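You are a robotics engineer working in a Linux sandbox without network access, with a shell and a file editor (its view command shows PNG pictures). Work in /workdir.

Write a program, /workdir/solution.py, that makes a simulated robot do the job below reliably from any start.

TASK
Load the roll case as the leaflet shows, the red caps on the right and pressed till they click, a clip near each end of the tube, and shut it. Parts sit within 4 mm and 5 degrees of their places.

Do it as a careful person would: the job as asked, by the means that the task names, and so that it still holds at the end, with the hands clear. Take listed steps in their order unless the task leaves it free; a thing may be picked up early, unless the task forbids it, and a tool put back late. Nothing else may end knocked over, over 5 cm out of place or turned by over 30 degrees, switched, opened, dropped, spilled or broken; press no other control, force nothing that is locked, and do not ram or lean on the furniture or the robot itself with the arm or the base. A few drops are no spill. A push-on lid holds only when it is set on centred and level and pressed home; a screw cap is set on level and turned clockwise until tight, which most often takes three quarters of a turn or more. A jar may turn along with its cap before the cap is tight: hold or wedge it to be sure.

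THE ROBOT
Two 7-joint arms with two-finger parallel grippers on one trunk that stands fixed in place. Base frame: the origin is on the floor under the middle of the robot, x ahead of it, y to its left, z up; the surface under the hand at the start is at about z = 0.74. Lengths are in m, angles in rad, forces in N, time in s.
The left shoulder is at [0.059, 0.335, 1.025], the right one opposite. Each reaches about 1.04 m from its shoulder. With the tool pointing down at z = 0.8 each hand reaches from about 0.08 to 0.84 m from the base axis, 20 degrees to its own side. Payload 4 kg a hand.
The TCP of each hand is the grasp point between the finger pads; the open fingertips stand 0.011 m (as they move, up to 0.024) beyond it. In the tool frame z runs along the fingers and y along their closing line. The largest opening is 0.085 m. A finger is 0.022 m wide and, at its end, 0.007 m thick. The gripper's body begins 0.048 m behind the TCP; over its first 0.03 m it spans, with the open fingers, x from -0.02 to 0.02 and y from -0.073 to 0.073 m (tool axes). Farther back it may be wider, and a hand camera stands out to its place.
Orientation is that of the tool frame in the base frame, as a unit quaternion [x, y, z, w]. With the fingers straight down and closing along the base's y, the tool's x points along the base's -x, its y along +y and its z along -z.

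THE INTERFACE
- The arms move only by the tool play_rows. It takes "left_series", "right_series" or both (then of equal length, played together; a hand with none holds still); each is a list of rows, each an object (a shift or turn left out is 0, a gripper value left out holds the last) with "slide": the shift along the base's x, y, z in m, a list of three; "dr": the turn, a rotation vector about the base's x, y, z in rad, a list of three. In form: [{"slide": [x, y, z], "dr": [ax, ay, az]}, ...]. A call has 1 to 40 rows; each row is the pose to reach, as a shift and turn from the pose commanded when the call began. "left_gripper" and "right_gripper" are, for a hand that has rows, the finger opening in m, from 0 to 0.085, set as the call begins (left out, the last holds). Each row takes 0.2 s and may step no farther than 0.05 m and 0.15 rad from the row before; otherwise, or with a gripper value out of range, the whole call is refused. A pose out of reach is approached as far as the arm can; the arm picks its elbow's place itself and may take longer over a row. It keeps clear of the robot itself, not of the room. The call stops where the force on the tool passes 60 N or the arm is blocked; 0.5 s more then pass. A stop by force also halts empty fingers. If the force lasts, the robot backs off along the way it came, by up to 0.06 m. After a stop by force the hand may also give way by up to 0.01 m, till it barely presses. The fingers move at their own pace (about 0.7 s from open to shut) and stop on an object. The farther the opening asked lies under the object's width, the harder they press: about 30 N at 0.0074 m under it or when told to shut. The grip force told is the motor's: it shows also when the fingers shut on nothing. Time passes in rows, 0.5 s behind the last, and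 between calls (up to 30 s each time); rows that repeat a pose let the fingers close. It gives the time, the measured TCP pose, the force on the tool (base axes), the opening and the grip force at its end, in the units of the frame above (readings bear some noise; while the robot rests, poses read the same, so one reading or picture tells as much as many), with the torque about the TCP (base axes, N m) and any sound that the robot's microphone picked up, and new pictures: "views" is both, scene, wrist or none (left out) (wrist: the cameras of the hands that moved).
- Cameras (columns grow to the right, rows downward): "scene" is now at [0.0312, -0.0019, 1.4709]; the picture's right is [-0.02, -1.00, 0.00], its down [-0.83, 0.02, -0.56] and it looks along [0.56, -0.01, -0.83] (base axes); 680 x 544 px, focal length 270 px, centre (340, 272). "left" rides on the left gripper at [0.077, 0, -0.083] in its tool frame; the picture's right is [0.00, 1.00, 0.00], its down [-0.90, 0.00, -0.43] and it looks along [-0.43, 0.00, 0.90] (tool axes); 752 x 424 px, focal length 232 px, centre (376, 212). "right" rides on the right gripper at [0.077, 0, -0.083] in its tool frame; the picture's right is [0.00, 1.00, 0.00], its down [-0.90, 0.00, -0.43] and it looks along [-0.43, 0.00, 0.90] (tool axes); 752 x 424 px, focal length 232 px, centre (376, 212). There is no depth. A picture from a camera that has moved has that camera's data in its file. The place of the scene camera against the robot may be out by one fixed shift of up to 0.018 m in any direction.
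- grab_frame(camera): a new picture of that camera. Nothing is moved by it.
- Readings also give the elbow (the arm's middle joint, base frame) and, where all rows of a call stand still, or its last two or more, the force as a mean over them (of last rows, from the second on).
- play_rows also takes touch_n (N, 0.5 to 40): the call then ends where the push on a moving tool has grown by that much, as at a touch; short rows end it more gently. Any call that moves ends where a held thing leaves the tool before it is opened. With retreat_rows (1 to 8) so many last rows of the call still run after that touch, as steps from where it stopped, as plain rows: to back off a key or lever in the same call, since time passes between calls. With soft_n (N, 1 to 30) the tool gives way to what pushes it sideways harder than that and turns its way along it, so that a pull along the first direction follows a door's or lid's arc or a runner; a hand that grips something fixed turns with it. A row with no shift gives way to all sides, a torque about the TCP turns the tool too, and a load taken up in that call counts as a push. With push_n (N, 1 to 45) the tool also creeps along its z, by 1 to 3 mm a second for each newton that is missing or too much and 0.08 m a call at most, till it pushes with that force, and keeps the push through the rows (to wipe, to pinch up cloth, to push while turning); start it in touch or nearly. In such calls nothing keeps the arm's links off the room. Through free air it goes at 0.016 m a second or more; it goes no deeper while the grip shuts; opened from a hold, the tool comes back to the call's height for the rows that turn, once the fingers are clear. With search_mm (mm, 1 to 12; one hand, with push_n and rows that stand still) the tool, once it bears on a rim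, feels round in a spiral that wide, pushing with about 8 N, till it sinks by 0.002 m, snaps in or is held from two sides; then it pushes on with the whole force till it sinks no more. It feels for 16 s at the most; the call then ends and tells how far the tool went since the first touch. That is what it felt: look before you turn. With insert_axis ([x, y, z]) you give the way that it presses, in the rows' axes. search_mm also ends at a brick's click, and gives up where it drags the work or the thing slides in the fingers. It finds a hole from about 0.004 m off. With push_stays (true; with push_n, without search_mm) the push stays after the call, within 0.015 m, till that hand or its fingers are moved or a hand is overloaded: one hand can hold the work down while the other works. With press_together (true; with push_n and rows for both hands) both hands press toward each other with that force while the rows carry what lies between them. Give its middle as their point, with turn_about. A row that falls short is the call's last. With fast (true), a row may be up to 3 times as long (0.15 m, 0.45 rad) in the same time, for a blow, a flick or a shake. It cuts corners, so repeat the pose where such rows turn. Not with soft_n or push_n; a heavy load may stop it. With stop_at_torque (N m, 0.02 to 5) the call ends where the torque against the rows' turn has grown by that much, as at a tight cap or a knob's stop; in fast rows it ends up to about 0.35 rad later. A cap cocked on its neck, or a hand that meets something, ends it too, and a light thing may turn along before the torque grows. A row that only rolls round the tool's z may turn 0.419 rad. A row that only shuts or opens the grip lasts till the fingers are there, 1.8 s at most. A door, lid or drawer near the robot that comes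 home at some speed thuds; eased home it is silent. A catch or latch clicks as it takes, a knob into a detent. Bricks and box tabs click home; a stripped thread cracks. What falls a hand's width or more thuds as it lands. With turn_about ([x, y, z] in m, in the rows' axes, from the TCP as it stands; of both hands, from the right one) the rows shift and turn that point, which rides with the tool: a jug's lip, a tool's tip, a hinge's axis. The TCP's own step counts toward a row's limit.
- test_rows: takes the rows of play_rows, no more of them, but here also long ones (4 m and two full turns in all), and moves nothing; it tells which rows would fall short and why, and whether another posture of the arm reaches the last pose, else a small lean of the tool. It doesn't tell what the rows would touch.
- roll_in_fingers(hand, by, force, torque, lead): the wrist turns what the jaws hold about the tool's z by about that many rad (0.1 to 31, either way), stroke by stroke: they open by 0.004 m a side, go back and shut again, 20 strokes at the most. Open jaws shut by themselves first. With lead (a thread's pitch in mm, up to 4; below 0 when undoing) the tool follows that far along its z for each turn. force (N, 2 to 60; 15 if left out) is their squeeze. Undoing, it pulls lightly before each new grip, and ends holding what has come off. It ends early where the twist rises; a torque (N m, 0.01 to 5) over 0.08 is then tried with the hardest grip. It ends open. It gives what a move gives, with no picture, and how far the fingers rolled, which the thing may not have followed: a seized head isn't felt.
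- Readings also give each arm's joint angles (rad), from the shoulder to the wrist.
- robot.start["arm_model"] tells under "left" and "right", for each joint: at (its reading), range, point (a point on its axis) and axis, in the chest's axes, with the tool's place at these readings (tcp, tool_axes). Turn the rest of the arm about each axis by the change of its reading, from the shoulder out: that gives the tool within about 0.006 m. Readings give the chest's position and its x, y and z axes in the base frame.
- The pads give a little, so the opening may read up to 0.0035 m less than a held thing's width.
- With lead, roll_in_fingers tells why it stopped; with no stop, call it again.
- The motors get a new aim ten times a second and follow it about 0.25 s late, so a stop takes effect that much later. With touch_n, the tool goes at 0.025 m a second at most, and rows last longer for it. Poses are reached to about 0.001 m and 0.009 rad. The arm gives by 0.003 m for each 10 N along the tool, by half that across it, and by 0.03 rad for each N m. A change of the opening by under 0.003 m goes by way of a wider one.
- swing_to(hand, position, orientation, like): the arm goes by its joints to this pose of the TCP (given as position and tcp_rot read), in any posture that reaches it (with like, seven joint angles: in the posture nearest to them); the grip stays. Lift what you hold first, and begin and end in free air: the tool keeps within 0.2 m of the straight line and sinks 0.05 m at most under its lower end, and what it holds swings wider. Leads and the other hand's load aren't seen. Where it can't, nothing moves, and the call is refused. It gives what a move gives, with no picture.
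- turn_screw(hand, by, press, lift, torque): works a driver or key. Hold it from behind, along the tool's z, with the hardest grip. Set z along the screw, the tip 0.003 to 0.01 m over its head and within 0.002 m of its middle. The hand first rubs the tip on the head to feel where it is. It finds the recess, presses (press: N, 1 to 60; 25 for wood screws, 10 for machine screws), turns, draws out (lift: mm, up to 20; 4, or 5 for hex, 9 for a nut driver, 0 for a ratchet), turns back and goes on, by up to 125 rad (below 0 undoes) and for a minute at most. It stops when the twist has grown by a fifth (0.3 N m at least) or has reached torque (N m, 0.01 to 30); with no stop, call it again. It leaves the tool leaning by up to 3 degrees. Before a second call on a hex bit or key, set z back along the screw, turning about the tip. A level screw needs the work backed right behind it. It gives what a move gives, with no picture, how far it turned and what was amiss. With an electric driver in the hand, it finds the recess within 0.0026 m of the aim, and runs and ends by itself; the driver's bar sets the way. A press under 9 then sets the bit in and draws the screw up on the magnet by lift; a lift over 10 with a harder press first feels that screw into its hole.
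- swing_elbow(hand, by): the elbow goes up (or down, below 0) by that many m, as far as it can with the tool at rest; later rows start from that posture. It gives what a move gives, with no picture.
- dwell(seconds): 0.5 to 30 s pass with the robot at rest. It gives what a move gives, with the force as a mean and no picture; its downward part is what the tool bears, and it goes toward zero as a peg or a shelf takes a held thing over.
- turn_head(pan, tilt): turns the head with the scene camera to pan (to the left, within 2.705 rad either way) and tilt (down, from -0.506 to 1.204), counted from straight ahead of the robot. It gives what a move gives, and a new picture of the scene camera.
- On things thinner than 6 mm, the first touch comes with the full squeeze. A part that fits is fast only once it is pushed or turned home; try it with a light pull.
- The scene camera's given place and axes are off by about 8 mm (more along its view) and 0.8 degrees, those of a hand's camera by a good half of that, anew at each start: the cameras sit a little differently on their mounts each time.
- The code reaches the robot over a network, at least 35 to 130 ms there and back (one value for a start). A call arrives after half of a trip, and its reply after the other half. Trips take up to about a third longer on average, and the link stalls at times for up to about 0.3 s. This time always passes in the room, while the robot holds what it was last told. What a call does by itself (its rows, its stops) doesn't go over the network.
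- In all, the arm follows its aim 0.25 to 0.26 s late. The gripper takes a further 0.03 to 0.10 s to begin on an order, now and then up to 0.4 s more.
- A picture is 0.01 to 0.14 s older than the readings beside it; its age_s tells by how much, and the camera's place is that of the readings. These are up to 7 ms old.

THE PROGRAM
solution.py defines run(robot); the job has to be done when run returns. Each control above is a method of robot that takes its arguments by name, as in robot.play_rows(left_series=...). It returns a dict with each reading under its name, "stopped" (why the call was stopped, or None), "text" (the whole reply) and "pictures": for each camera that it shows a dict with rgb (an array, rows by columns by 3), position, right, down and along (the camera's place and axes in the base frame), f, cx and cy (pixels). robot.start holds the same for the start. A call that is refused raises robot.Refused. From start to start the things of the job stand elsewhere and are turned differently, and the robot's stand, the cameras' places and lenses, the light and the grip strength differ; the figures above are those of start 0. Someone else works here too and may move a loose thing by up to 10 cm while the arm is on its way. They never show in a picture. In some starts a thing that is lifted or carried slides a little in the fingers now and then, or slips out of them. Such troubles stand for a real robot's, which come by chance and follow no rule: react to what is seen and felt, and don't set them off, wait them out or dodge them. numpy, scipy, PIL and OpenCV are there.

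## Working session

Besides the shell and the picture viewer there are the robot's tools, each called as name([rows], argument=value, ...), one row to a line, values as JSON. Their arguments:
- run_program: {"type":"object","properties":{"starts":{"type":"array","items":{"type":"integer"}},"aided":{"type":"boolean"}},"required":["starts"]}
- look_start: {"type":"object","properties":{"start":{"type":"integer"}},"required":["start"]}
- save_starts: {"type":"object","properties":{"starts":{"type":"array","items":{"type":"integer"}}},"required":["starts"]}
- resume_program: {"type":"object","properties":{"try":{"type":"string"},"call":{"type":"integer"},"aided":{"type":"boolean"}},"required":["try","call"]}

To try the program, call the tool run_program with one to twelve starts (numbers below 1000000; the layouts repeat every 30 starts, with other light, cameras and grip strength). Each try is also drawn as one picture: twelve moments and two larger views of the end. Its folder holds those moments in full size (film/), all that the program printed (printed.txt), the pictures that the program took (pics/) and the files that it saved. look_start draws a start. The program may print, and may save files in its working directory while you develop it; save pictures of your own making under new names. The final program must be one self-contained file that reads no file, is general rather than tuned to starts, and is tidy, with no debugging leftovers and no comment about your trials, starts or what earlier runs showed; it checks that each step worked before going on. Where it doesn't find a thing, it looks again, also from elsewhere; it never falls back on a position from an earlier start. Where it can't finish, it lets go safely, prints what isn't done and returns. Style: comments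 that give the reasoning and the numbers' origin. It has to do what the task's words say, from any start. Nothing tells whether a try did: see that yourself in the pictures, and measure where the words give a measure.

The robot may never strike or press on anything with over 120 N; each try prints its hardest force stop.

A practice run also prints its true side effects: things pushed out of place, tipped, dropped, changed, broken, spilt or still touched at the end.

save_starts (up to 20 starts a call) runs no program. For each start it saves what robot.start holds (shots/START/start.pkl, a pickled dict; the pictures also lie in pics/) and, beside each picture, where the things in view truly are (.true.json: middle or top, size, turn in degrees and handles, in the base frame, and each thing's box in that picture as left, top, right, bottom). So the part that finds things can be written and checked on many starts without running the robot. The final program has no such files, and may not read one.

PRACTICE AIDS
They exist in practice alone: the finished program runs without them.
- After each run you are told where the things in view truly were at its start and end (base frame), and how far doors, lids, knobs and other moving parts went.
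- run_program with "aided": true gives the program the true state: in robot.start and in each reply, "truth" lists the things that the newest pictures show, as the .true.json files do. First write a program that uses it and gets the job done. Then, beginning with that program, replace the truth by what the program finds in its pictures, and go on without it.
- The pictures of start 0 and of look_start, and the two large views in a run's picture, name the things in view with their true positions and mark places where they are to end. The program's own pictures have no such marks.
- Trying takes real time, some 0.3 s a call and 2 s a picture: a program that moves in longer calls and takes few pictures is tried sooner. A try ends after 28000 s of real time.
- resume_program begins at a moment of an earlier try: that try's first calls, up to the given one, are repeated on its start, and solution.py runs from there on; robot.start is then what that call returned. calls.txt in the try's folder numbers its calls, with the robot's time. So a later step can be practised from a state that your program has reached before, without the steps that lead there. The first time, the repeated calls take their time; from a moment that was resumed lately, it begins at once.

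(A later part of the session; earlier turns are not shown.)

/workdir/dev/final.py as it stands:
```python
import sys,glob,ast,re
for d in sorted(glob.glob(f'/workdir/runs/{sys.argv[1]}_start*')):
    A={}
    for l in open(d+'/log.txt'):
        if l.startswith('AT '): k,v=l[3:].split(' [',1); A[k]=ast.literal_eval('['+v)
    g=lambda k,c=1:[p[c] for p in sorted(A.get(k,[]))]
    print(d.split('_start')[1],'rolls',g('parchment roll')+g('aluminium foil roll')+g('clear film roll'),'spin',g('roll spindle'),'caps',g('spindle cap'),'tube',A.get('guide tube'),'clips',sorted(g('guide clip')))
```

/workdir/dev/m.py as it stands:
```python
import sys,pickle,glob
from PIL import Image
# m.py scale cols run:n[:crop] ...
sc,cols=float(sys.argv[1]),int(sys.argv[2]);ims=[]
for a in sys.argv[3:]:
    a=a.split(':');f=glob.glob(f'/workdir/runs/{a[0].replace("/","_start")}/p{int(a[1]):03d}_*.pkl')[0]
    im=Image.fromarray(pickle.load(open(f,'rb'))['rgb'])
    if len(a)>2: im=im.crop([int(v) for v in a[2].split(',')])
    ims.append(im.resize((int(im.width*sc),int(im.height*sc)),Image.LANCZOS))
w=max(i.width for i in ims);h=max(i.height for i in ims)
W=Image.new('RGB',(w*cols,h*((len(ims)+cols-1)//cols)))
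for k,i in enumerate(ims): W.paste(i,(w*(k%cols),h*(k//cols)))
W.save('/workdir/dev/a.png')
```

run_program(starts=[103,307,257,302,272,234,110,111,112,113,114,115], aided=true)

```text
start 103: the program ran to its end; ended at 2403 s after 1867 calls; force stops 0; side effects: wd dish tipped; picture: runs/046_start103/film.png
truly, at the start (base frame, m): roll case middle [0.501, 0.022, 0.774], turned -91.0 degrees; clear film roll middle [0.427, 0.355, 0.762], turned -83.0 degrees; aluminium foil roll middle [0.436, 0.285, 0.762], turned -83.0 degrees; parchment roll middle [0.418, 0.424, 0.763], turned -83.0 degrees; roll spindle middle [0.47, -0.202, 0.764], turned -90.0 degrees; roll spindle middle [0.471, -0.25, 0.764], turned -90.0 degrees; roll spindle middle [0.471, -0.298, 0.764], turned -90.0 degrees; guide tube middle [0.471, -0.346, 0.764], turned -90.0 degrees; guide clip middle [0.256, 0.162, 0.755], turned -149.0 degrees; guide clip middle [0.311, 0.106, 0.759], turned -86.0 degrees; spindle cap middle [0.243, 0.049, 0.75], turned -145.0 degrees; spindle cap middle [0.318, 0.008, 0.754], turned 94.0 degrees; spindle cap middle [0.246, -0.142, 0.75], turned -21.0 degrees; roll case lid middle [0.66, 0.019, 0.917], turned to 112.0 degrees (shut 0.0, open 112.0); roll tray middle [0.427, 0.355, 0.745], turned -83.0 degrees; roll case leaflet middle [0.768, 0.315, 0.873], turned -90.0 degrees
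truly, at the end (base frame, m): roll case middle [0.501, 0.022, 0.774], turned -91.0 degrees; clear film roll middle [0.464, 0.026, 0.777], turned -1.0 degrees; aluminium foil roll middle [0.521, 0.025, 0.777], turned -1.0 degrees; parchment roll middle [0.582, 0.021, 0.777], turned -1.0 degrees; roll spindle middle [0.581, 0.022, 0.784], turned 179.0 degrees; roll spindle middle [0.522, 0.023, 0.784], turned 179.0 degrees; roll spindle middle [0.465, 0.024, 0.784], turned 179.0 degrees; guide tube middle [0.475, -0.345, 0.768], turned -89.0 degrees; guide clip middle [0.592, -0.345, 0.772], turned 91.0 degrees; guide clip middle [0.595, 0.062, 0.803], turned -175.0 degrees; spindle cap middle [0.461, -0.149, 0.784], turned 179.0 degrees; spindle cap middle [0.52, -0.15, 0.784], turned 179.0 degrees; spindle cap middle [0.578, -0.151, 0.784], turned -1.0 degrees; red tea towel middle [0.358, -0.702, 0.758]; blue dish cloth middle [0.59, -0.697, 0.759]; roll tray middle [0.427, 0.355, 0.745], turned -83.0 degrees
truly, parts that move: roll case lid turns from 0 (shut) to 112 (open) degrees: 112 at the start, 112 to 112 on the way, 112 at the end
no guide clip is in sight
no guide clip is in sight
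the guide tube is not seen in the right hand
no guide clip is in sight
no guide clip is in sight
no guide clip is in sight
no guide clip is in sight
no guide clip is in sight
no guide clip is in sight
no guide clip is in sight
no guide clip is in sight
no guide clip is in sight
no guide clip is in sight
no guide clip is in sight
no guide clip is in sight
no guide clip is in sight
no guide clip is in sight
no guide clip is in sight
no guide clip is in sight
no guide clip is in sight
Not done: put the clips on the tube and lay it in; set the clips' places; centre the rolls; shut the lid

start 307: the program ran to its end; ended at 1572 s after 1266 calls; force stops 0; side effects: none; picture: runs/046_start307/film.png
truly, at the start (base frame, m): roll case middle [0.49, -0.129, 0.774], turned -91.0 degrees; clear film roll middle [0.481, 0.203, 0.762], turned -86.0 degrees; aluminium foil roll middle [0.485, 0.133, 0.762], turned -86.0 degrees; parchment roll middle [0.477, 0.273, 0.763], turned -86.0 degrees; roll spindle middle [0.476, -0.37, 0.764], turned -87.0 degrees; roll spindle middle [0.478, -0.418, 0.764], turned -87.0 degrees; roll spindle middle [0.481, -0.466, 0.764], turned -87.0 degrees; guide tube middle [0.484, -0.514, 0.764], turned -87.0 degrees; guide clip middle [0.282, 0.049, 0.755], turned 111.0 degrees; guide clip middle [0.293, -0.041, 0.759], turned -114.0 degrees; spindle cap middle [0.305, -0.12, 0.754], turned 90.0 degrees; spindle cap middle [0.305, -0.168, 0.754], turned 90.0 degrees; spindle cap middle [0.289, -0.287, 0.75], turned 141.0 degrees; spindle tray middle [0.48, -0.441, 0.752], turned -87.0 degrees; fittings tray middle [0.305, -0.12, 0.745], turned -90.0 degrees; roll case lid middle [0.649, -0.131, 0.917], turned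 to 112.0 degrees (shut 0.0, open 112.0)
truly, at the end (base frame, m): roll case middle [0.49, -0.129, 0.774], turned -91.0 degrees; clear film roll middle [0.454, -0.127, 0.777], turned -1.0 degrees; aluminium foil roll middle [0.512, -0.128, 0.776], turned -1.0 degrees; parchment roll middle [0.57, -0.128, 0.776], turned -1.0 degrees; roll spindle middle [0.57, -0.129, 0.784], turned 179.0 degrees; roll spindle middle [0.512, -0.128, 0.784], turned 179.0 degrees; roll spindle middle [0.454, -0.128, 0.784], turned 179.0 degrees; guide tube middle [0.401, -0.127, 0.792], turned 179.0 degrees; guide clip middle [0.4, -0.241, 0.791], turned -1.0 degrees; guide clip middle [0.402, -0.016, 0.791], turned -1.0 degrees; spindle cap middle [0.452, -0.301, 0.784], turned -179.0 degrees; spindle cap middle [0.51, -0.301, 0.784], turned -1.0 degrees; spindle cap middle [0.568, -0.302, 0.784], turned 179.0 degrees; spindle tray middle [0.479, -0.441, 0.752], turned -87.0 degrees; red tea towel middle [0.358, -0.852, 0.758]; blue dish cloth middle [0.59, -0.848, 0.759]
truly, parts that move: roll case lid turns from 0 (shut) to 112 (open) degrees: 112 at the start, -0 to 112 on the way, -0 at the end

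start 257: the program ran to its end; ended at 1419 s after 1072 calls; force stops 0; side effects: none; picture: runs/046_start257/film.png
truly, at the start (base frame, m): roll case middle [0.563, 0.007, 0.774], turned -88.0 degrees; clear film roll middle [0.553, 0.302, 0.762], turned -89.0 degrees; aluminium foil roll middle [0.554, 0.232, 0.762], turned -89.0 degrees; parchment roll middle [0.553, 0.372, 0.763], turned -89.0 degrees; roll spindle middle [0.523, -0.266, 0.764], turned -87.0 degrees; roll spindle middle [0.526, -0.313, 0.764], turned -87.0 degrees; roll spindle middle [0.528, -0.361, 0.764], turned -87.0 degrees; guide tube middle [0.531, -0.409, 0.764], turned -87.0 degrees; guide clip middle [0.3, 0.176, 0.755], turned -30.0 degrees; guide clip middle [0.287, 0.071, 0.755], turned 163.0 degrees; spindle cap middle [0.36, -0.015, 0.754], turned 88.0 degrees; spindle cap middle [0.358, -0.062, 0.754], turned 88.0 degrees; spindle cap middle [0.362, -0.128, 0.754], turned -151.0 degrees; spindle tray middle [0.527, -0.337, 0.752], turned -87.0 degrees; roll case lid middle [0.721, 0.012, 0.917], turned to 112.0 degrees (shut 0.0, open 112.0); roll tray middle [0.553, 0.302, 0.745], turned -89.0 degrees
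truly, at the end (base frame, m): roll case middle [0.563, 0.007, 0.774], turned -88.0 degrees; clear film roll middle [0.526, 0.007, 0.776], turned 2.0 degrees; aluminium foil roll middle [0.585, 0.009, 0.777], turned 2.0 degrees; parchment roll middle [0.643, 0.011, 0.777], turned 1.0 degrees; roll spindle middle [0.642, 0.01, 0.784], turned -179.0 degrees; roll spindle middle [0.584, 0.009, 0.784], turned -178.0 degrees; roll spindle middle [0.526, 0.007, 0.784], turned -178.0 degrees; guide tube middle [0.473, 0.005, 0.792], turned -178.0 degrees; guide clip middle [0.476, -0.108, 0.791], turned 2.0 degrees; guide clip middle [0.47, 0.117, 0.791], turned -178.0 degrees; spindle cap middle [0.531, -0.166, 0.784], turned 2.0 degrees; spindle cap middle [0.589, -0.164, 0.784], turned -178.0 degrees; spindle cap middle [0.646, -0.163, 0.784], turned -179.0 degrees; red tea towel middle [0.408, -0.752, 0.758]; blue dish cloth middle [0.64, -0.748, 0.759]; spindle tray middle [0.527, -0.336, 0.752], turned -87.0 degrees
truly, parts that move: roll case lid turns from 0 (shut) to 112 (open) degrees: 112 at the start, -0 to 112 on the way, -0 at the end

start 302: the program ran to its end; ended at 1561 s after 1246 calls; force stops 0; side effects: none; picture: runs/046_start302/film.png
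truly, at the start (base frame, m): roll case middle [0.443, 0.05, 0.774], turned -92.0 degrees; clear film roll middle [0.417, 0.353, 0.762], turned -91.0 degrees; aluminium foil roll middle [0.416, 0.283, 0.762], turned -91.0 degrees; parchment roll middle [0.418, 0.423, 0.763], turned -91.0 degrees; roll spindle middle [0.443, -0.208, 0.764], turned -86.0 degrees; roll spindle middle [0.446, -0.256, 0.764], turned -86.0 degrees; roll spindle middle [0.449, -0.304, 0.764], turned -86.0 degrees; guide tube middle [0.452, -0.352, 0.764], turned -86.0 degrees; guide clip middle [0.255, 0.126, 0.759], turned -90.0 degrees; guide clip middle [0.255, 0.08, 0.759], turned -90.0 degrees; spindle cap middle [0.274, 0.033, 0.754], turned 47.0 degrees; spindle cap middle [0.238, -0.057, 0.754], turned -148.0 degrees; spindle cap middle [0.217, -0.144, 0.75], turned -145.0 degrees; roll case lid middle [0.602, 0.045, 0.917], turned to 112.0 degrees (shut 0.0, open 112.0); roll tray middle [0.417, 0.353, 0.745], turned -91.0 degrees; roll case leaflet middle [0.73, 0.4, 0.873], turned -100.0 degrees
truly, at the end (base frame, m): roll case middle [0.443, 0.05, 0.774], turned -92.0 degrees; clear film roll middle [0.406, 0.052, 0.776], turned -2.0 degrees; aluminium foil roll middle [0.464, 0.051, 0.777], turned -2.0 degrees; parchment roll middle [0.523, 0.049, 0.777], turned -2.0 degrees; roll spindle middle [0.523, 0.048, 0.784], turned 178.0 degrees; roll spindle middle [0.464, 0.05, 0.784], turned 178.0 degrees; roll spindle middle [0.407, 0.052, 0.784], turned 178.0 degrees; guide tube middle [0.354, 0.052, 0.792], turned 178.0 degrees; guide clip middle [0.35, -0.061, 0.791], turned 178.0 degrees; guide clip middle [0.358, 0.166, 0.791], turned -2.0 degrees; spindle cap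 middle [0.401, -0.121, 0.784], turned -2.0 degrees; spindle cap middle [0.459, -0.123, 0.784], turned 178.0 degrees; spindle cap middle [0.517, -0.125, 0.784], turned 178.0 degrees; red tea towel middle [0.308, -0.702, 0.758]; blue dish cloth middle [0.54, -0.697, 0.759]; roll tray middle [0.417, 0.353, 0.745], turned -91.0 degrees
truly, parts that move: roll case lid turns from 0 (shut) to 112 (open) degrees: 112 at the start, -0 to 112 on the way, -0 at the end

start 272: the program ran to its end; ended at 1501 s after 1226 calls; force stops 0; side effects: none; picture: runs/046_start272/film.png
truly, at the start (base frame, m): roll case middle [0.443, 0.05, 0.774], turned -92.0 degrees; clear film roll middle [0.417, 0.353, 0.762], turned -91.0 degrees; aluminium foil roll middle [0.416, 0.283, 0.762], turned -91.0 degrees; parchment roll middle [0.418, 0.423, 0.763], turned -91.0 degrees; roll spindle middle [0.443, -0.208, 0.764], turned -86.0 degrees; roll spindle middle [0.446, -0.256, 0.764], turned -86.0 degrees; roll spindle middle [0.449, -0.304, 0.764], turned -86.0 degrees; guide tube middle [0.452, -0.352, 0.764], turned -86.0 degrees; guide clip middle [0.255, 0.126, 0.759], turned -90.0 degrees; guide clip middle [0.255, 0.08, 0.759], turned -90.0 degrees; spindle cap middle [0.274, 0.033, 0.754], turned 47.0 degrees; spindle cap middle [0.238, -0.057, 0.754], turned -148.0 degrees; spindle cap middle [0.217, -0.144, 0.75], turned -145.0 degrees; roll case lid middle [0.602, 0.045, 0.917], turned to 112.0 degrees (shut 0.0, open 112.0); roll tray middle [0.417, 0.353, 0.745], turned -91.0 degrees; roll case leaflet middle [0.73, 0.4, 0.873], turned -100.0 degrees
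truly, at the end (base frame, m): roll case middle [0.443, 0.05, 0.774], turned -92.0 degrees; aluminium foil roll middle [0.464, 0.05, 0.776], turned -2.0 degrees; parchment roll middle [0.522, 0.046, 0.776], turned -2.0 degrees; roll spindle middle [0.522, 0.048, 0.784], turned 178.0 degrees; roll spindle middle [0.464, 0.05, 0.784], turned 178.0 degrees; roll spindle middle [0.407, 0.052, 0.784], turned 178.0 degrees; guide tube middle [0.354, 0.053, 0.792], turned 178.0 degrees; guide clip middle [0.35, -0.06, 0.791], turned 178.0 degrees; guide clip middle [0.358, 0.167, 0.791], turned -2.0 degrees; spindle cap middle [0.401, -0.121, 0.784], turned -2.0 degrees; spindle cap middle [0.458, -0.123, 0.784], turned 178.0 degrees; spindle cap middle [0.516, -0.125, 0.784], turned 178.0 degrees; red tea towel middle [0.308, -0.702, 0.758]; blue dish cloth middle [0.54, -0.697, 0.759]; roll tray middle [0.417, 0.353, 0.745], turned -91.0 degrees
truly, parts that move: roll case lid turns from 0 (shut) to 112 (open) degrees: 112 at the start, -0 to 112 on the way, -0 at the end

start 234: the program ran to its end; ended at 1586 s after 1213 calls; force stops 0; side effects: none; picture: runs/046_start234/film.png
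truly, at the start (base frame, m): roll case middle [0.593, -0.015, 0.774], turned -91.0 degrees; clear film roll middle [0.546, 0.302, 0.762], turned -95.0 degrees; aluminium foil roll middle [0.54, 0.233, 0.762], turned -95.0 degrees; parchment roll middle [0.553, 0.372, 0.763], turned -95.0 degrees; roll spindle middle [0.593, -0.266, 0.764], turned -84.0 degrees; roll spindle middle [0.598, -0.314, 0.764], turned -84.0 degrees; roll spindle middle [0.603, -0.362, 0.764], turned -84.0 degrees; guide tube middle [0.609, -0.409, 0.764], turned -84.0 degrees; guide clip middle [0.446, 0.149, 0.755], turned -112.0 degrees; guide clip middle [0.404, 0.09, 0.759], turned 121.0 degrees; spindle cap middle [0.405, -0.02, 0.754], turned 90.0 degrees; spindle cap middle [0.405, -0.068, 0.754], turned 90.0 degrees; spindle cap middle [0.43, -0.165, 0.75], turned -162.0 degrees; roll tray middle [0.546, 0.302, 0.745], turned -95.0 degrees; roll case lid middle [0.752, -0.019, 0.917], turned to 112.0 degrees (shut 0.0, open 112.0); spindle tray middle [0.601, -0.337, 0.752], turned -84.0 degrees
truly, at the end (base frame, m): roll case middle [0.593, -0.015, 0.774], turned -91.0 degrees; clear film roll middle [0.557, -0.012, 0.777], turned -2.0 degrees; aluminium foil roll middle [0.614, -0.015, 0.777], turned -1.0 degrees; parchment roll middle [0.673, -0.016, 0.777], turned -2.0 degrees; roll spindle middle [0.672, -0.016, 0.784], turned 178.0 degrees; roll spindle middle [0.614, -0.015, 0.784], turned 179.0 degrees; roll spindle middle [0.556, -0.013, 0.784], turned 178.0 degrees; guide tube middle [0.504, -0.012, 0.792], turned 179.0 degrees; guide clip middle [0.501, -0.126, 0.791], turned 179.0 degrees; guide clip middle [0.506, 0.1, 0.791], turned 179.0 degrees; spindle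 cap middle [0.551, -0.186, 0.784], turned -175.0 degrees; spindle cap middle [0.61, -0.188, 0.784], turned -178.0 degrees; spindle cap middle [0.667, -0.189, 0.784], turned 178.0 degrees; red tea towel middle [0.458, -0.752, 0.758]; blue dish cloth middle [0.69, -0.748, 0.759]
truly, parts that move: roll case lid turns from 0 (shut) to 112 (open) degrees: 112 at the start, -0 to 112 on the way, -0 at the end
the spindle cap has been moved

start 110: the program ran to its end; ended at 1418 s after 1130 calls; force stops 0; side effects: none; picture: runs/046_start110/film.png
truly, at the start (base frame, m): roll case middle [0.523, -0.08, 0.774], turned -97.0 degrees; clear film roll middle [0.475, 0.246, 0.762], turned -86.0 degrees; aluminium foil roll middle [0.479, 0.176, 0.762], turned -86.0 degrees; parchment roll middle [0.47, 0.316, 0.763], turned -86.0 degrees; roll spindle middle [0.437, -0.312, 0.764], turned -89.0 degrees; roll spindle middle [0.438, -0.36, 0.764], turned -89.0 degrees; roll spindle middle [0.438, -0.408, 0.764], turned -89.0 degrees; guide tube middle [0.439, -0.456, 0.764], turned -89.0 degrees; guide clip middle [0.264, 0.122, 0.755], turned -55.0 degrees; guide clip middle [0.319, -0.028, 0.759], turned -96.0 degrees; spindle cap middle [0.314, -0.078, 0.754], turned 84.0 degrees; spindle cap middle [0.309, -0.125, 0.754], turned 84.0 degrees; spindle cap middle [0.306, -0.188, 0.754], turned 73.0 degrees; roll case lid middle [0.68, -0.099, 0.917], turned to 112.0 degrees (shut 0.0, open 112.0); spindle tray middle [0.438, -0.383, 0.752], turned -89.0 degrees; roll tray middle [0.475, 0.246, 0.745], turned -86.0 degrees
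truly, at the end (base frame, m): roll case middle [0.522, -0.08, 0.774], turned -97.0 degrees; clear film roll middle [0.486, -0.074, 0.777], turned -7.0 degrees; aluminium foil roll middle [0.544, -0.082, 0.777], turned -7.0 degrees; parchment roll middle [0.602, -0.088, 0.777], turned -7.0 degrees; roll spindle middle [0.601, -0.088, 0.784], turned 173.0 degrees; roll spindle middle [0.543, -0.082, 0.784], turned 173.0 degrees; roll spindle middle [0.486, -0.075, 0.784], turned 173.0 degrees; guide tube middle [0.433, -0.068, 0.792], turned 173.0 degrees; guide clip middle [0.42, -0.182, 0.791], turned 173.0 degrees; guide clip middle [0.447, 0.044, 0.791], turned -7.0 degrees; spindle cap middle [0.465, -0.246, 0.784], turned -7.0 degrees; spindle cap middle [0.522, -0.253, 0.784], turned 173.0 degrees; spindle cap middle [0.58, -0.26, 0.784], turned 173.0 degrees; red tea towel middle [0.358, -0.802, 0.758]; spindle tray middle [0.438, -0.386, 0.752], turned -89.0 degrees; blue dish cloth middle [0.59, -0.797, 0.759]
truly, parts that move: roll case lid turns from 0 (shut) to 112 (open) degrees: 112 at the start, -0 to 112 on the way, -0 at the end

start 111: the program ran to its end; ended at 1479 s after 1141 calls; force stops 0; side effects: none; picture: runs/046_start111/film.png
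truly, at the start (base frame, m): roll case middle [0.521, 0.054, 0.774], turned -86.0 degrees; clear film roll middle [0.418, 0.396, 0.762], turned -92.0 degrees; aluminium foil roll middle [0.416, 0.326, 0.762], turned -92.0 degrees; parchment roll middle [0.42, 0.466, 0.763], turned -92.0 degrees; roll spindle middle [0.45, -0.169, 0.764], turned -90.0 degrees; roll spindle middle [0.45, -0.217, 0.764], turned -90.0 degrees; roll spindle middle [0.45, -0.265, 0.764], turned -90.0 degrees; guide tube middle [0.45, -0.313, 0.764], turned -90.0 degrees; guide clip middle [0.266, 0.222, 0.755], turned -3.0 degrees; guide clip middle [0.244, 0.039, 0.755], turned -42.0 degrees; spindle cap middle [0.305, 0.08, 0.754], turned 90.0 degrees; spindle cap middle [0.305, 0.032, 0.754], turned 90.0 degrees; spindle cap middle [0.273, -0.076, 0.75], turned -64.0 degrees; roll case lid middle [0.679, 0.065, 0.917], turned to 112.0 degrees (shut 0.0, open 112.0); spindle tray middle [0.45, -0.24, 0.752], turned -90.0 degrees; fittings tray middle [0.305, 0.08, 0.745], turned -90.0 degrees
truly, at the end (base frame, m): roll case middle [0.521, 0.054, 0.774], turned -86.0 degrees; clear film roll middle [0.484, 0.053, 0.777], turned 4.0 degrees; aluminium foil roll middle [0.542, 0.057, 0.777], turned 4.0 degrees; parchment roll middle [0.601, 0.061, 0.777], turned 4.0 degrees; roll spindle middle [0.6, 0.06, 0.784], turned -176.0 degrees; roll spindle middle [0.542, 0.056, 0.784], turned -176.0 degrees; roll spindle middle [0.484, 0.053, 0.784], turned -176.0 degrees; guide tube middle [0.432, 0.049, 0.792], turned -176.0 degrees; guide clip middle [0.439, -0.064, 0.791], turned -176.0 degrees; guide clip middle [0.424, 0.161, 0.791], turned 4.0 degrees; spindle cap middle [0.496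, -0.12, 0.784], turned -174.0 degrees; spindle cap middle [0.554, -0.116, 0.784], turned -176.0 degrees; spindle cap middle [0.612, -0.112, 0.784], turned 4.0 degrees; red tea towel middle [0.358, -0.652, 0.758]; blue dish cloth middle [0.59, -0.648, 0.759]; roll tray middle [0.418, 0.397, 0.745], turned -92.0 degrees
truly, parts that move: roll case lid turns from 0 (shut) to 112 (open) degrees: 112 at the start, -0 to 112 on the way, -0 at the end

start 112: the program ran to its end; ended at 1359 s after 1012 calls; force stops 0; side effects: none; picture: runs/046_start112/film.png
truly, at the start (base frame, m): roll case middle [0.605, -0.116, 0.774], turned -93.0 degrees; clear film roll middle [0.575, 0.204, 0.762], turned -89.0 degrees; aluminium foil roll middle [0.577, 0.134, 0.762], turned -89.0 degrees; parchment roll middle [0.574, 0.274, 0.763], turned -89.0 degrees; roll spindle middle [0.581, -0.348, 0.764], turned -88.0 degrees; roll spindle middle [0.583, -0.396, 0.764], turned -88.0 degrees; roll spindle middle [0.585, -0.444, 0.764], turned -88.0 degrees; guide tube middle [0.587, -0.492, 0.764], turned -88.0 degrees; guide clip middle [0.42, 0.043, 0.755], turned -76.0 degrees; guide clip middle [0.418, -0.078, 0.759], turned -100.0 degrees; spindle cap middle [0.41, -0.128, 0.754], turned 80.0 degrees; spindle cap middle [0.402, -0.175, 0.754], turned 80.0 degrees; spindle cap middle [0.383, -0.228, 0.754], turned 47.0 degrees; roll tray middle [0.575, 0.204, 0.745], turned -89.0 degrees; spindle tray middle [0.584, -0.419, 0.752], turned -88.0 degrees; roll case lid middle [0.763, -0.124, 0.917], turned to 112.0 degrees (shut 0.0, open 112.0)
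truly, at the end (base frame, m): roll case middle [0.605, -0.115, 0.774], turned -93.0 degrees; clear film roll middle [0.569, -0.112, 0.777], turned -3.0 degrees; aluminium foil roll middle [0.625, -0.116, 0.777], turned -3.0 degrees; parchment roll middle [0.684, -0.118, 0.777], turned -3.0 degrees; roll spindle middle [0.683, -0.119, 0.784], turned 177.0 degrees; roll spindle middle [0.626, -0.116, 0.784], turned 177.0 degrees; roll spindle middle [0.568, -0.113, 0.784], turned 177.0 degrees; guide tube middle [0.515, -0.11, 0.792], turned 177.0 degrees; guide clip middle [0.509, -0.225, 0.791], turned 177.0 degrees; guide clip middle [0.521, 0.003, 0.791], turned 177.0 degrees; spindle cap middle [0.558, -0.285, 0.784], turned 177.0 degrees; spindle cap middle [0.616, -0.288, 0.784], turned 178.0 degrees; spindle cap middle [0.674, -0.292, 0.784], turned -3.0 degrees; red tea towel middle [0.458, -0.852, 0.758]; spindle tray middle [0.583, -0.419, 0.752], turned -88.0 degrees
truly, parts that move: roll case lid turns from 0 (shut) to 112 (open) degrees: 112 at the start, -0 to 112 on the way, -0 at the end

start 113: the program ran to its end; ended at 1557 s after 1241 calls; force stops 0; side effects: none; picture: runs/046_start113/film.png
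truly, at the start (base frame, m): roll case middle [0.512, -0.022, 0.774], turned -79.0 degrees; clear film roll middle [0.443, 0.304, 0.762], turned -95.0 degrees; aluminium foil roll middle [0.437, 0.234, 0.762], turned -95.0 degrees; parchment roll middle [0.449, 0.374, 0.763], turned -95.0 degrees; roll spindle middle [0.476, -0.256, 0.764], turned -88.0 degrees; roll spindle middle [0.477, -0.304, 0.764], turned -88.0 degrees; roll spindle middle [0.478, -0.352, 0.764], turned -88.0 degrees; guide tube middle [0.48, -0.4, 0.764], turned -88.0 degrees; guide clip middle [0.337, 0.138, 0.755], turned 121.0 degrees; guide clip middle [0.305, 0.03, 0.759], turned -90.0 degrees; spindle cap middle [0.305, -0.02, 0.754], turned 90.0 degrees; spindle cap middle [0.305, -0.068, 0.754], turned 90.0 degrees; spindle cap middle [0.298, -0.179, 0.75], turned -126.0 degrees; spindle tray middle [0.478, -0.328, 0.752], turned -88.0 degrees; roll case lid middle [0.668, 0.008, 0.917], turned to 112.0 degrees (shut 0.0, open 112.0); roll tray middle [0.443, 0.304, 0.745], turned -95.0 degrees
truly, at the end (base frame, m): roll case middle [0.512, -0.022, 0.774], turned -79.0 degrees; clear film roll middle [0.474, -0.028, 0.776], turned 11.0 degrees; aluminium foil roll middle [0.533, -0.016, 0.777], turned 11.0 degrees; parchment roll middle [0.59, -0.008, 0.776], turned 11.0 degrees; roll spindle middle [0.59, -0.007, 0.784], turned -169.0 degrees; roll spindle middle [0.532, -0.017, 0.784], turned -169.0 degrees; roll spindle middle [0.475, -0.028, 0.784], turned -169.0 degrees; guide tube middle [0.424, -0.037, 0.792], turned -169.0 degrees; guide clip middle [0.445, -0.149, 0.791], turned 11.0 degrees; guide clip middle [0.403, 0.074, 0.791], turned 11.0 degrees; spindle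 cap middle [0.507, -0.198, 0.784], turned -169.0 degrees; spindle cap middle [0.564, -0.187, 0.784], turned -161.0 degrees; spindle cap middle [0.622, -0.177, 0.784], turned -169.0 degrees; red tea towel middle [0.358, -0.752, 0.758]; blue dish cloth middle [0.59, -0.747, 0.759]; spindle tray middle [0.478, -0.329, 0.752], turned -88.0 degrees
truly, parts that move: roll case lid turns from 0 (shut) to 112 (open) degrees: 112 at the start, -0 to 112 on the way, -0 at the end

start 114: the program ran to its end; ended at 1412 s after 1088 calls; force stops 0; side effects: none; picture: runs/046_start114/film.png
truly, at the start (base frame, m): roll case middle [0.593, -0.015, 0.774], turned -91.0 degrees; clear film roll middle [0.546, 0.302, 0.762], turned -95.0 degrees; aluminium foil roll middle [0.54, 0.233, 0.762], turned -95.0 degrees; parchment roll middle [0.553, 0.372, 0.763], turned -95.0 degrees; roll spindle middle [0.593, -0.266, 0.764], turned -84.0 degrees; roll spindle middle [0.598, -0.314, 0.764], turned -84.0 degrees; roll spindle middle [0.603, -0.361, 0.764], turned -84.0 degrees; guide tube middle [0.609, -0.409, 0.764], turned -84.0 degrees; guide clip middle [0.446, 0.149, 0.755], turned -112.0 degrees; guide clip middle [0.404, 0.09, 0.759], turned 121.0 degrees; spindle cap middle [0.405, -0.02, 0.754], turned 90.0 degrees; spindle cap middle [0.405, -0.068, 0.754], turned 90.0 degrees; spindle cap middle [0.43, -0.165, 0.75], turned -162.0 degrees; roll tray middle [0.546, 0.302, 0.745], turned -95.0 degrees; roll case lid middle [0.752, -0.018, 0.917], turned to 112.0 degrees (shut 0.0, open 112.0); spindle tray middle [0.601, -0.337, 0.752], turned -84.0 degrees
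truly, at the end (base frame, m): roll case middle [0.593, -0.015, 0.774], turned -91.0 degrees; clear film roll middle [0.556, -0.013, 0.777], turned -1.0 degrees; aluminium foil roll middle [0.615, -0.013, 0.777], turned -1.0 degrees; parchment roll middle [0.671, -0.015, 0.777], turned -1.0 degrees; roll spindle middle [0.673, -0.016, 0.784], turned 179.0 degrees; roll spindle middle [0.615, -0.014, 0.784], turned 179.0 degrees; roll spindle middle [0.557, -0.013, 0.784], turned 179.0 degrees; guide tube middle [0.504, -0.013, 0.792], turned 179.0 degrees; guide clip middle [0.501, -0.126, 0.791], turned 179.0 degrees; guide clip middle [0.506, 0.1, 0.791], turned 179.0 degrees; spindle cap middle [0.553, -0.186, 0.784], turned -176.0 degrees; spindle cap middle [0.61, -0.187, 0.784], turned -179.0 degrees; spindle cap middle [0.669, -0.189, 0.784], turned 179.0 degrees; red tea towel middle [0.458, -0.752, 0.758]; blue dish cloth middle [0.69, -0.747, 0.759]
truly, parts that move: roll case lid turns from 0 (shut) to 112 (open) degrees: 112 at the start, -0 to 112 on the way, -0 at the end

start 115: the program ran to its end; ended at 1410 s after 1102 calls; force stops 0; side effects: none; picture: runs/046_start115/film.png
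truly, at the start (base frame, m): roll case middle [0.517, -0.044, 0.774], turned -90.0 degrees; clear film roll middle [0.418, 0.3, 0.762], turned -86.0 degrees; aluminium foil roll middle [0.422, 0.23, 0.762], turned -86.0 degrees; parchment roll middle [0.414, 0.369, 0.763], turned -86.0 degrees; roll spindle middle [0.439, -0.27, 0.764], turned -89.0 degrees; roll spindle middle [0.439, -0.318, 0.764], turned -89.0 degrees; roll spindle middle [0.44, -0.366, 0.764], turned -89.0 degrees; guide tube middle [0.441, -0.414, 0.764], turned -89.0 degrees; guide clip middle [0.252, 0.134, 0.755], turned -176.0 degrees; guide clip middle [0.317, 0.039, 0.759], turned -89.0 degrees; spindle cap middle [0.318, -0.011, 0.754], turned 91.0 degrees; spindle cap middle [0.318, -0.059, 0.754], turned 91.0 degrees; spindle cap middle [0.267, -0.185, 0.75], turned 52.0 degrees; roll case lid middle [0.676, -0.043, 0.917], turned to 112.0 degrees (shut 0.0, open 112.0); spindle tray middle [0.44, -0.342, 0.752], turned -89.0 degrees; roll tray middle [0.418, 0.3, 0.745], turned -86.0 degrees
truly, at the end (base frame, m): roll case middle [0.517, -0.044, 0.774], turned -90.0 degrees; clear film roll middle [0.48, -0.043, 0.777], turned 0.0 degrees; aluminium foil roll middle [0.537, -0.044, 0.777], turned 0.0 degrees; parchment roll middle [0.597, -0.043, 0.777], turned 0.0 degrees; roll spindle middle [0.596, -0.043, 0.784], turned -180.0 degrees; roll spindle middle [0.538, -0.043, 0.784], turned -180.0 degrees; roll spindle middle [0.48, -0.044, 0.784], turned -180.0 degrees; guide tube middle [0.428, -0.046, 0.792], turned -180.0 degrees; guide clip middle [0.428, -0.158, 0.791], turned 0.0 degrees; guide clip middle [0.427, 0.067, 0.791], turned 0.0 degrees; spindle cap middle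 [0.481, -0.217, 0.784], turned 0.0 degrees; spindle cap middle [0.539, -0.216, 0.784], turned -180.0 degrees; spindle cap middle [0.597, -0.216, 0.784], turned 0.0 degrees; red tea towel middle [0.358, -0.752, 0.758]; blue dish cloth middle [0.59, -0.747, 0.759]; spindle tray middle [0.439, -0.341, 0.752], turned -89.0 degrees
truly, parts that move: roll case lid turns from 0 (shut) to 112 (open) degrees: 112 at the start, -0 to 112 on the way, -0 at the end
```

```bash
cd /workdir; python dev/final.py 046; grep -nE "^STEP|^!!|SEE (held|bears|fitting|rod)|pic |stopped|heard" runs/046_start103/log.txt | awk '/fit_tube/{f=1} f' | head -75 | cut -c1-190
```

```text
103 rolls [0.2, 2.9, 2.7] spin [0.8, 0.9, 1.1] caps [-172.3, -172.1, -171.9] tube [[-19.1, -368.0, 28.0]] clips [-365.6, 41.4]
110 rolls [1.5, 0.1, 0.8] spin [-0.2, 0.0, 1.4] caps [-172.5, -172.3, -171.9] tube [[-90.4, 0.0, 52.0]] clips [-114.7, 112.9]
111 rolls [1.3, 1.2, 1.0] spin [1.0, 0.2, 0.4] caps [-172.5, -172.2, -172.0] tube [[-89.1, 0.3, 52.0]] clips [-112.9, 112.6]
112 rolls [2.8, 1.3, 2.1] spin [1.0, 1.4, 1.7] caps [-171.3, -170.9, -171.5] tube [[-89.4, 0.9, 52.0]] clips [-114.3, 114.1]
113 rolls [-0.4, 2.0, 0.8] spin [0.6, 1.2, 0.6] caps [-172.4, -171.8, -172.4] tube [[-89.1, 0.9, 52.0]] clips [-113.0, 113.9]
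114 rolls [1.6, 2.1, 0.6] spin [0.6, 1.1, 0.6] caps [-172.5, -172.0, -172.4] tube [[-89.3, -0.8, 52.0]] clips [-113.9, 112.2]
115 rolls [1.1, 0.4, 1.7] spin [0.7, 1.4, 1.1] caps [-172.3, -171.6, -171.9] tube [[-88.6, -1.0, 52.0]] clips [-113.0, 112.0]
234 rolls [1.4, 0.7, 2.0] spin [1.0, 0.7, 1.4] caps [-172.1, -172.4, -171.7] tube [[-88.7, 0.4, 52.0]] clips [-113.6, 112.4]
257 rolls [0.6, 0.2, -0.1] spin [-0.1, 0.3, -0.4] caps [-173.2, -172.8, -173.4] tube [[-89.9, -0.6, 52.0]] clips [-113.6, 111.5]
272 rolls [-0.8, 1.1, 1.0] spin [1.0, 1.1, 1.2] caps [-172.1, -172.0, -171.9] tube [[-89.4, 0.1, 52.0]] clips [-112.9, 114.2]
302 rolls [1.8, 1.7, 0.6] spin [0.6, 0.7, 0.8] caps [-172.5, -172.4, -172.3] tube [[-89.4, -1.3, 52.0]] clips [-114.4, 112.8]
307 rolls [1.7, 1.1, 1.5] spin [0.5, 1.1, 0.7] caps [-172.5, -171.9, -172.3] tube [[-89.0, 1.0, 52.0]] clips [-113.0, 112.0]
788:STEP fit_tube # 779
789:  pic 78 scene rod
793:  pic 79 right rodamong
798:  pic 80 right rodamong
799:SEE rod guide tube [ 472.3 -347.   764. ] err [ 1.3 -0.   0. ] 4.6
803:  pic 81 right confirm
807:STEP fit_clip -1 # 799
829:  pic 82 left heldrod
830:SEE held guide tube [-0.9 -0.  14.9] [-1.2  0.  15.6] tilt 0.0 err [-1.1  0.2  0.8]
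841:SEE bears False true []
844:  pic 83 scene fitting
859:  pic 84 left fittingnear
866:  pic 85 left fittingnear
873:  pic 86 left fittingnear
880:  pic 87 left fittingnear
884:  pic 88 left fittingnear
890:  pic 89 left fittingnear
895:  pic 90 left fittingnear
902:  pic 91 left fittingnear
908:  pic 92 left fittingnear
915:  pic 93 left fittingnear
921:  pic 94 scene fitting
935:  pic 95 left fittingnear
942:  pic 96 left fittingnear
949:  pic 97 left fittingnear
955:  pic 98 left fittingnear
959:  pic 99 left fittingnear
963:  pic 100 left fittingnear
966:  pic 101 left fittingnear
973:  pic 102 left fittingnear
979:  pic 103 left fittingnear
986:  pic 104 left fittingnear
992:  pic 105 scene fitting
1006:  pic 106 left fittingnear
1013:  pic 107 left fittingnear
1020:  pic 108 left fittingnear
1027:  pic 109 left fittingnear
1028:SEE fitting guide clip [256.9 162.  751.8] [-0. -0. -1.] err [ 0.9  0.  -3.2] 0.92
1034:  pic 110 left confirm
1050:l #1066  1345.8 [484. 120. 978.] F[-0.4, 1.2, -0.8] g23.6 q[-0.9, 1.5, -1.6, 1.9, 0.4, 0.7, 1.2] s90 HOLD ide clip [-1.4  1.6 15.6] t90 heard: thud
1060:l #1076  1358.9 [479.  -9. 942.] F[-0.2, 0.5, 1.1] g33.5 q[-0.6, 1.5, -1.5, 1.9, 0.4, 0.4, 1.2] s84 HOLD ide clip [-2.7  0.9 15.7] t91 heard: thud
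1076:  pic 111 left heldrod
1077:SEE held guide tube [-1.2  0.  15.6] [-0.1  0.  17.2] tilt 1.7 err [-0.2 -0.2  2.1]
1088:SEE bears True true [117.7]
1089:STEP fit_clip 1 # 1103
1109:  pic 112 left heldrod
1110:SEE held guide tube [-0.1  0.  17.2] [ 0.1  0.  14.8] tilt -1.0 err [ 0.1  0.5 -0.9]
1122:SEE bears False true [-119.2]
1125:  pic 113 scene fitting
1126:  pic 114 scene fitting
1127:  pic 115 scene fitting
1128:!! no guide clip is in sight
1129:STEP withdraw left # 1140
1131:STEP fit_clip 1 # 1141
1147:  pic 116 left heldrod
1148:SEE held guide tube [ 0.1  0.  14.8] [-0.1  0.  14.3] tilt -1.0 err [-0.4 -0.5 -1. ]
1159:SEE bears False true [-119.7]
1162:  pic 117 scene fitting
1163:  pic 118 scene fitting
1164:  pic 119 scene fitting
1165:!! no guide clip is in sight
1166:STEP withdraw left # 1173
1168:STEP fit_clip 1 # 1174
1184:  pic 120 left heldrod
1185:!! the guide tube is not seen in the right hand
1186:STEP withdraw left # 1191
1199:STEP fit_clip 1 # 1203
1215:  pic 121 left heldrod
1216:SEE held guide tube [-0.1  0.  14.3] [ 0.2  0.  16. ] tilt -1.7 err [ 0.4 -0.4  1.1]
1228:SEE bears False true [-119.4]
1231:  pic 122 scene fitting
1232:  pic 123 scene fitting
1233:  pic 124 scene fitting
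1234:!! no guide clip is in sight
1235:STEP withdraw left # 1236
```

```bash
cd /workdir; sed -n 1020,1062p runs/046_start103/log.txt | cut -c1-230; python dev/m.py 1 2 046/103:84:0,0,752,260 046/103:86:0,0,752,260 046/103:87:0,0,752,260 046/103:88:0,0,752,260 046/103:109:0,0,752,260 046/103:110:0,0,752,260 046/103:105:0,200,680,460 046/103:113:0,200,680,460
```

```text
  pic 108 left fittingnear
l #1035  1306.7 [153. 105. 930.] F[0.0, -0.1, 0.3] g84.7 q[-0.0, 0.6, -1.8, 2.2, 0.7, 1.1, -1.6] s47
l #1037  1308.4 [241. 129. 931.] F[-0.4, 0.8, 0.0] g84.7 q[-0.2, 0.9, -1.9, 2.2, 0.9, 1.4, -0.9] s71
l #1038 swing_elbow 1310.0 [241. 129. 931.] F[-0.1, -0.2, -0.1] g84.7 q[-0.3, 0.6, -1.7, 2.2, 0.7, 1.1, -0.5] s46
l #1039  1311.9 [344. 156. 930.] F[-0.6, -0.9, 0.7] g84.7 q[-0.4, 1.0, -1.7, 2.0, 0.9, 1.5, 0.3] s70
l #1040 swing_elbow 1313.4 [344. 156. 930.] F[0.1, 0.1, 0.6] g84.7 q[-0.4, 0.7, -1.5, 2.0, 0.7, 1.2, 0.6] s45
l #1041  1314.6 [362. 160. 847.] F[0.3, 0.7, 0.2] g84.7 q[-0.3, 0.8, -1.3, 2.1, 1.0, 1.0, 0.6] s48
  pic 109 left fittingnear
SEE fitting guide clip [256.9 162.  751.8] [-0. -0. -1.] err [ 0.9  0.  -3.2] 0.92
l #1044  1316.8 [291. 143. 855.] F[1.4, -1.3, -0.5] g84.7 q[0.0, 0.7, -1.1, 2.1, 0.8, 1.1, 0.1] s38
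l #1045  1317.8 [257. 134. 861.] F[-0.8, -1.1, 0.6] g84.7 q[0.2, 0.7, -1.1, 2.1, 0.7, 1.1, -0.2] s36
l #1046  1318.8 [257. 149. 802.] F[-0.9, -0.3, 0.0] g32.4 q[0.3, 0.8, -1.0, 2.2, 0.9, 1.0, -0.3] s36
l #1047  1319.8 [257. 150. 800.] F[0.4, 1.0, -0.4] g32.4 q[0.3, 0.8, -0.9, 2.2, 0.9, 1.0, -0.3] s35
l #1048  1320.8 [257. 149. 800.] F[0.1, -1.0, -0.1] g32.4 q[0.3, 0.8, -0.9, 2.2, 0.9, 1.0, -0.3] s36
  pic 110 left confirm
l #1050  1322.7 [257. 158. 769.] F[-1.5, 0.2, 1.7] g32.4 q[0.3, 0.8, -0.9, 2.3, 1.0, 0.9, -0.4] s35
l #1051  1328.2 [258. 157. 770.] F[-0.1, -0.2, 1.4] g23.6 q[0.3, 0.8, -0.9, 2.3, 1.0, 0.9, -0.4] s35
l #1052  1330.0 [258. 157. 860.] F[0.6, 1.0, -1.0] g23.6 q[0.1, 0.6, -1.1, 2.2, 0.7, 1.1, -0.1] s35 HOLD ide clip [-1.1  1.3 15.7] t1
l #1053  1331.5 [283. 239. 955.] F[-0.3, -0.5, -0.7] g23.6 q[-0.6, 0.4, -1.5, 2.1, 0.5, 1.2, 0.4] s28 HOLD ide clip [-1.5  0.8 16.6] t3
l #1054 swing_elbow 1332.9 [283. 238. 955.] F[0.0, 1.0, -0.6] g23.6 q[-0.5, 0.6, -1.7, 2.1, 0.7, 1.4, 0.1] s46 HOLD ide clip [-1.9  0.9 16.6] t3
l #1055  1333.7 [297. 276. 967.] F[-0.2, -0.7, -1.4] g23.6 q[-0.8, 0.7, -1.8, 2.1, 0.7, 1.4, 0.2] s51 HOLD ide clip [-1.5  1.2 15.6] t4
l #1056  1334.7 [310. 318. 980.] F[-0.2, -0.5, -0.7] g23.6 q[-0.9, 0.7, -1.9, 2.1, 0.8, 1.5, 0.3] s58 HOLD ide clip [-1.4  1.5 16. ] t6
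l #1057  1335.4 [322. 360. 990.] F[-0.4, 0.2, -0.9] g23.6 q[-1.1, 0.8, -2.0, 2.1, 0.8, 1.6, 0.4] s65 HOLD ide clip [-1.5  1.2 16.2] t7
l #1058  1336.4 [ 349.  442. 1015.] F[0.5, -0.9, -1.3] g23.6 q[-1.2, 1.0, -2.0, 1.9, 0.9, 1.8, 0.7] s80 HOLD ide clip [-1.9  1.1 16. ] t10
l #1059 swing_elbow 1338.1 [ 349.  442. 1015.] F[0.8, -0.7, -1.0] g23.6 q[-1.4, 0.6, -1.8, 1.9, 0.7, 1.4, 1.1] s48 HOLD ide clip [-1.9  1.4 16.5] t10
l #1060  1339.2 [ 388.  559. 1054.] F[0.3, -0.5, -0.3] g23.6 q[-1.5, 0.8, -1.7, 1.6, 0.8, 1.7, 1.4] s61 HOLD ide clip [-1.6  1.1 15.6] t14
l #1061  1340.0 [ 403.  598. 1067.] F[0.4, 0.1, -0.1] g23.6 q[-1.4, 0.8, -1.6, 1.4, 0.8, 1.7, 1.5] s65 HOLD ide clip [-2.   1.8 16.3] t15
r #1062  1341.4 [ 476. -177.  952.] F[-0.3, 0.6, -1.5] g13.7 q[-0.3, 0.7, -1.1, 1.6, 0.6, 1.2, -2.5] s38 HOLD ide tube [-0.4 -0.4 15.2] t90
r #1063  1342.2 [ 477. -141.  952.] F[0.0, -0.1, 0.4] g13.7 q[-0.2, 0.7, -1.1, 1.6, 0.6, 1.3, -2.6] s39 HOLD ide tube [-0.3 -0.2 14.9] t90
l #1065  1344.1 [ 440.  360. 1022.] F[-0.5, -0.3, -0.8] g23.6 q[-1.3, 1.0, -1.7, 1.6, 0.4, 1.4, 1.2] s75 HOLD ide clip [-1.5  1.8 16.3] t53
l #1066  1345.8 [484. 120. 978.] F[-0.4, 1.2, -0.8] g23.6 q[-0.9, 1.5, -1.6, 1.9, 0.4, 0.7, 1.2] s90 HOLD ide clip [-1.4  1.6 15.6] t90 heard: thud
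l #1067  1347.0 [482.  65. 939.] F[-0.2, 0.5, -1.8] g23.6 q[-0.8, 1.6, -1.5, 1.9, 0.4, 0.5, 1.2] s88 HOLD ide clip [-1.3  1.2 16.2] t90
l #1068  1348.0 [481.  64. 942.] F[0.4, 0.1, -0.7] g23.6 q[-0.8, 1.6, -1.5, 1.9, 0.4, 0.5, 1.2] s88 HOLD ide clip [-1.7  1.5 16.5] t90
l #1069  1348.9 [481.  63. 941.] F[-0.3, 0.8, -1.2] g23.6 q[-0.8, 1.6, -1.5, 1.9, 0.4, 0.5, 1.2] s87 HOLD ide clip [-1.2  1.3 16.1] t90
l #1070  1349.9 [481.  64. 941.] F[-0.7, -1.0, -0.6] g23.6 q[-0.8, 1.6, -1.5, 1.9, 0.4, 0.5, 1.2] s88 HOLD ide clip [-2.1  1.6 16.5] t90
l #1071  1351.7 [481.  35. 942.] F[0.3, 0.3, -0.3] g23.6 q[-0.7, 1.6, -1.5, 1.9, 0.4, 0.5, 1.2] s87 HOLD ide clip [-1.5  1.7 15.9] t90
l #1072  1354.2 [481. -11. 942.] F[-0.4, 0.1, -0.4] g23.6 q[-0.6, 1.5, -1.5, 1.9, 0.4, 0.4, 1.2] s84 HOLD ide clip [-1.5  1.4 15.8] t90
l #1073  1356.0 [479.  -8. 941.] F[3.0, 0.5, 0.0] g23.6 q[-0.6, 1.5, -1.5, 1.9, 0.4, 0.3, 1.2] s84 HOLD ide clip [-1.8  1.4 15.7] t90
l #1074  1357.0 [478.  -9. 941.] F[1.7, 0.3, 0.7] g23.6 q[-0.6, 1.5, -1.5, 1.9, 0.4, 0.3, 1.2] s84 HOLD ide clip [-1.8  1.2 16.4] t90
l #1075  1358.0 [479.  -8. 942.] F[1.2, -0.6, -0.2] g23.6 q[-0.6, 1.5, -1.5, 1.9, 0.4, 0.4, 1.2] s84 HOLD ide clip [-1.6  1.9 15.5] t90
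l #1076  1358.9 [479.  -9. 942.] F[-0.2, 0.5, 1.1] g33.5 q[-0.6, 1.5, -1.5, 1.9, 0.4, 0.4, 1.2] s84 HOLD ide clip [-2.7  0.9 15.7] t91 heard: thud
l #1077  1360.5 [480.  81. 941.] F[-0.8, 0.4, -0.4] g33.5 q[-0.8, 1.6, -1.5, 1.9, 0.4, 0.6, 1.2] s88
l #1078  1362.7 [449. 280. 992.] F[-0.9, -0.9, -0.4] g33.5 q[-1.2, 1.1, -1.6, 1.8, 0.4, 1.1, 1.2] s75
```

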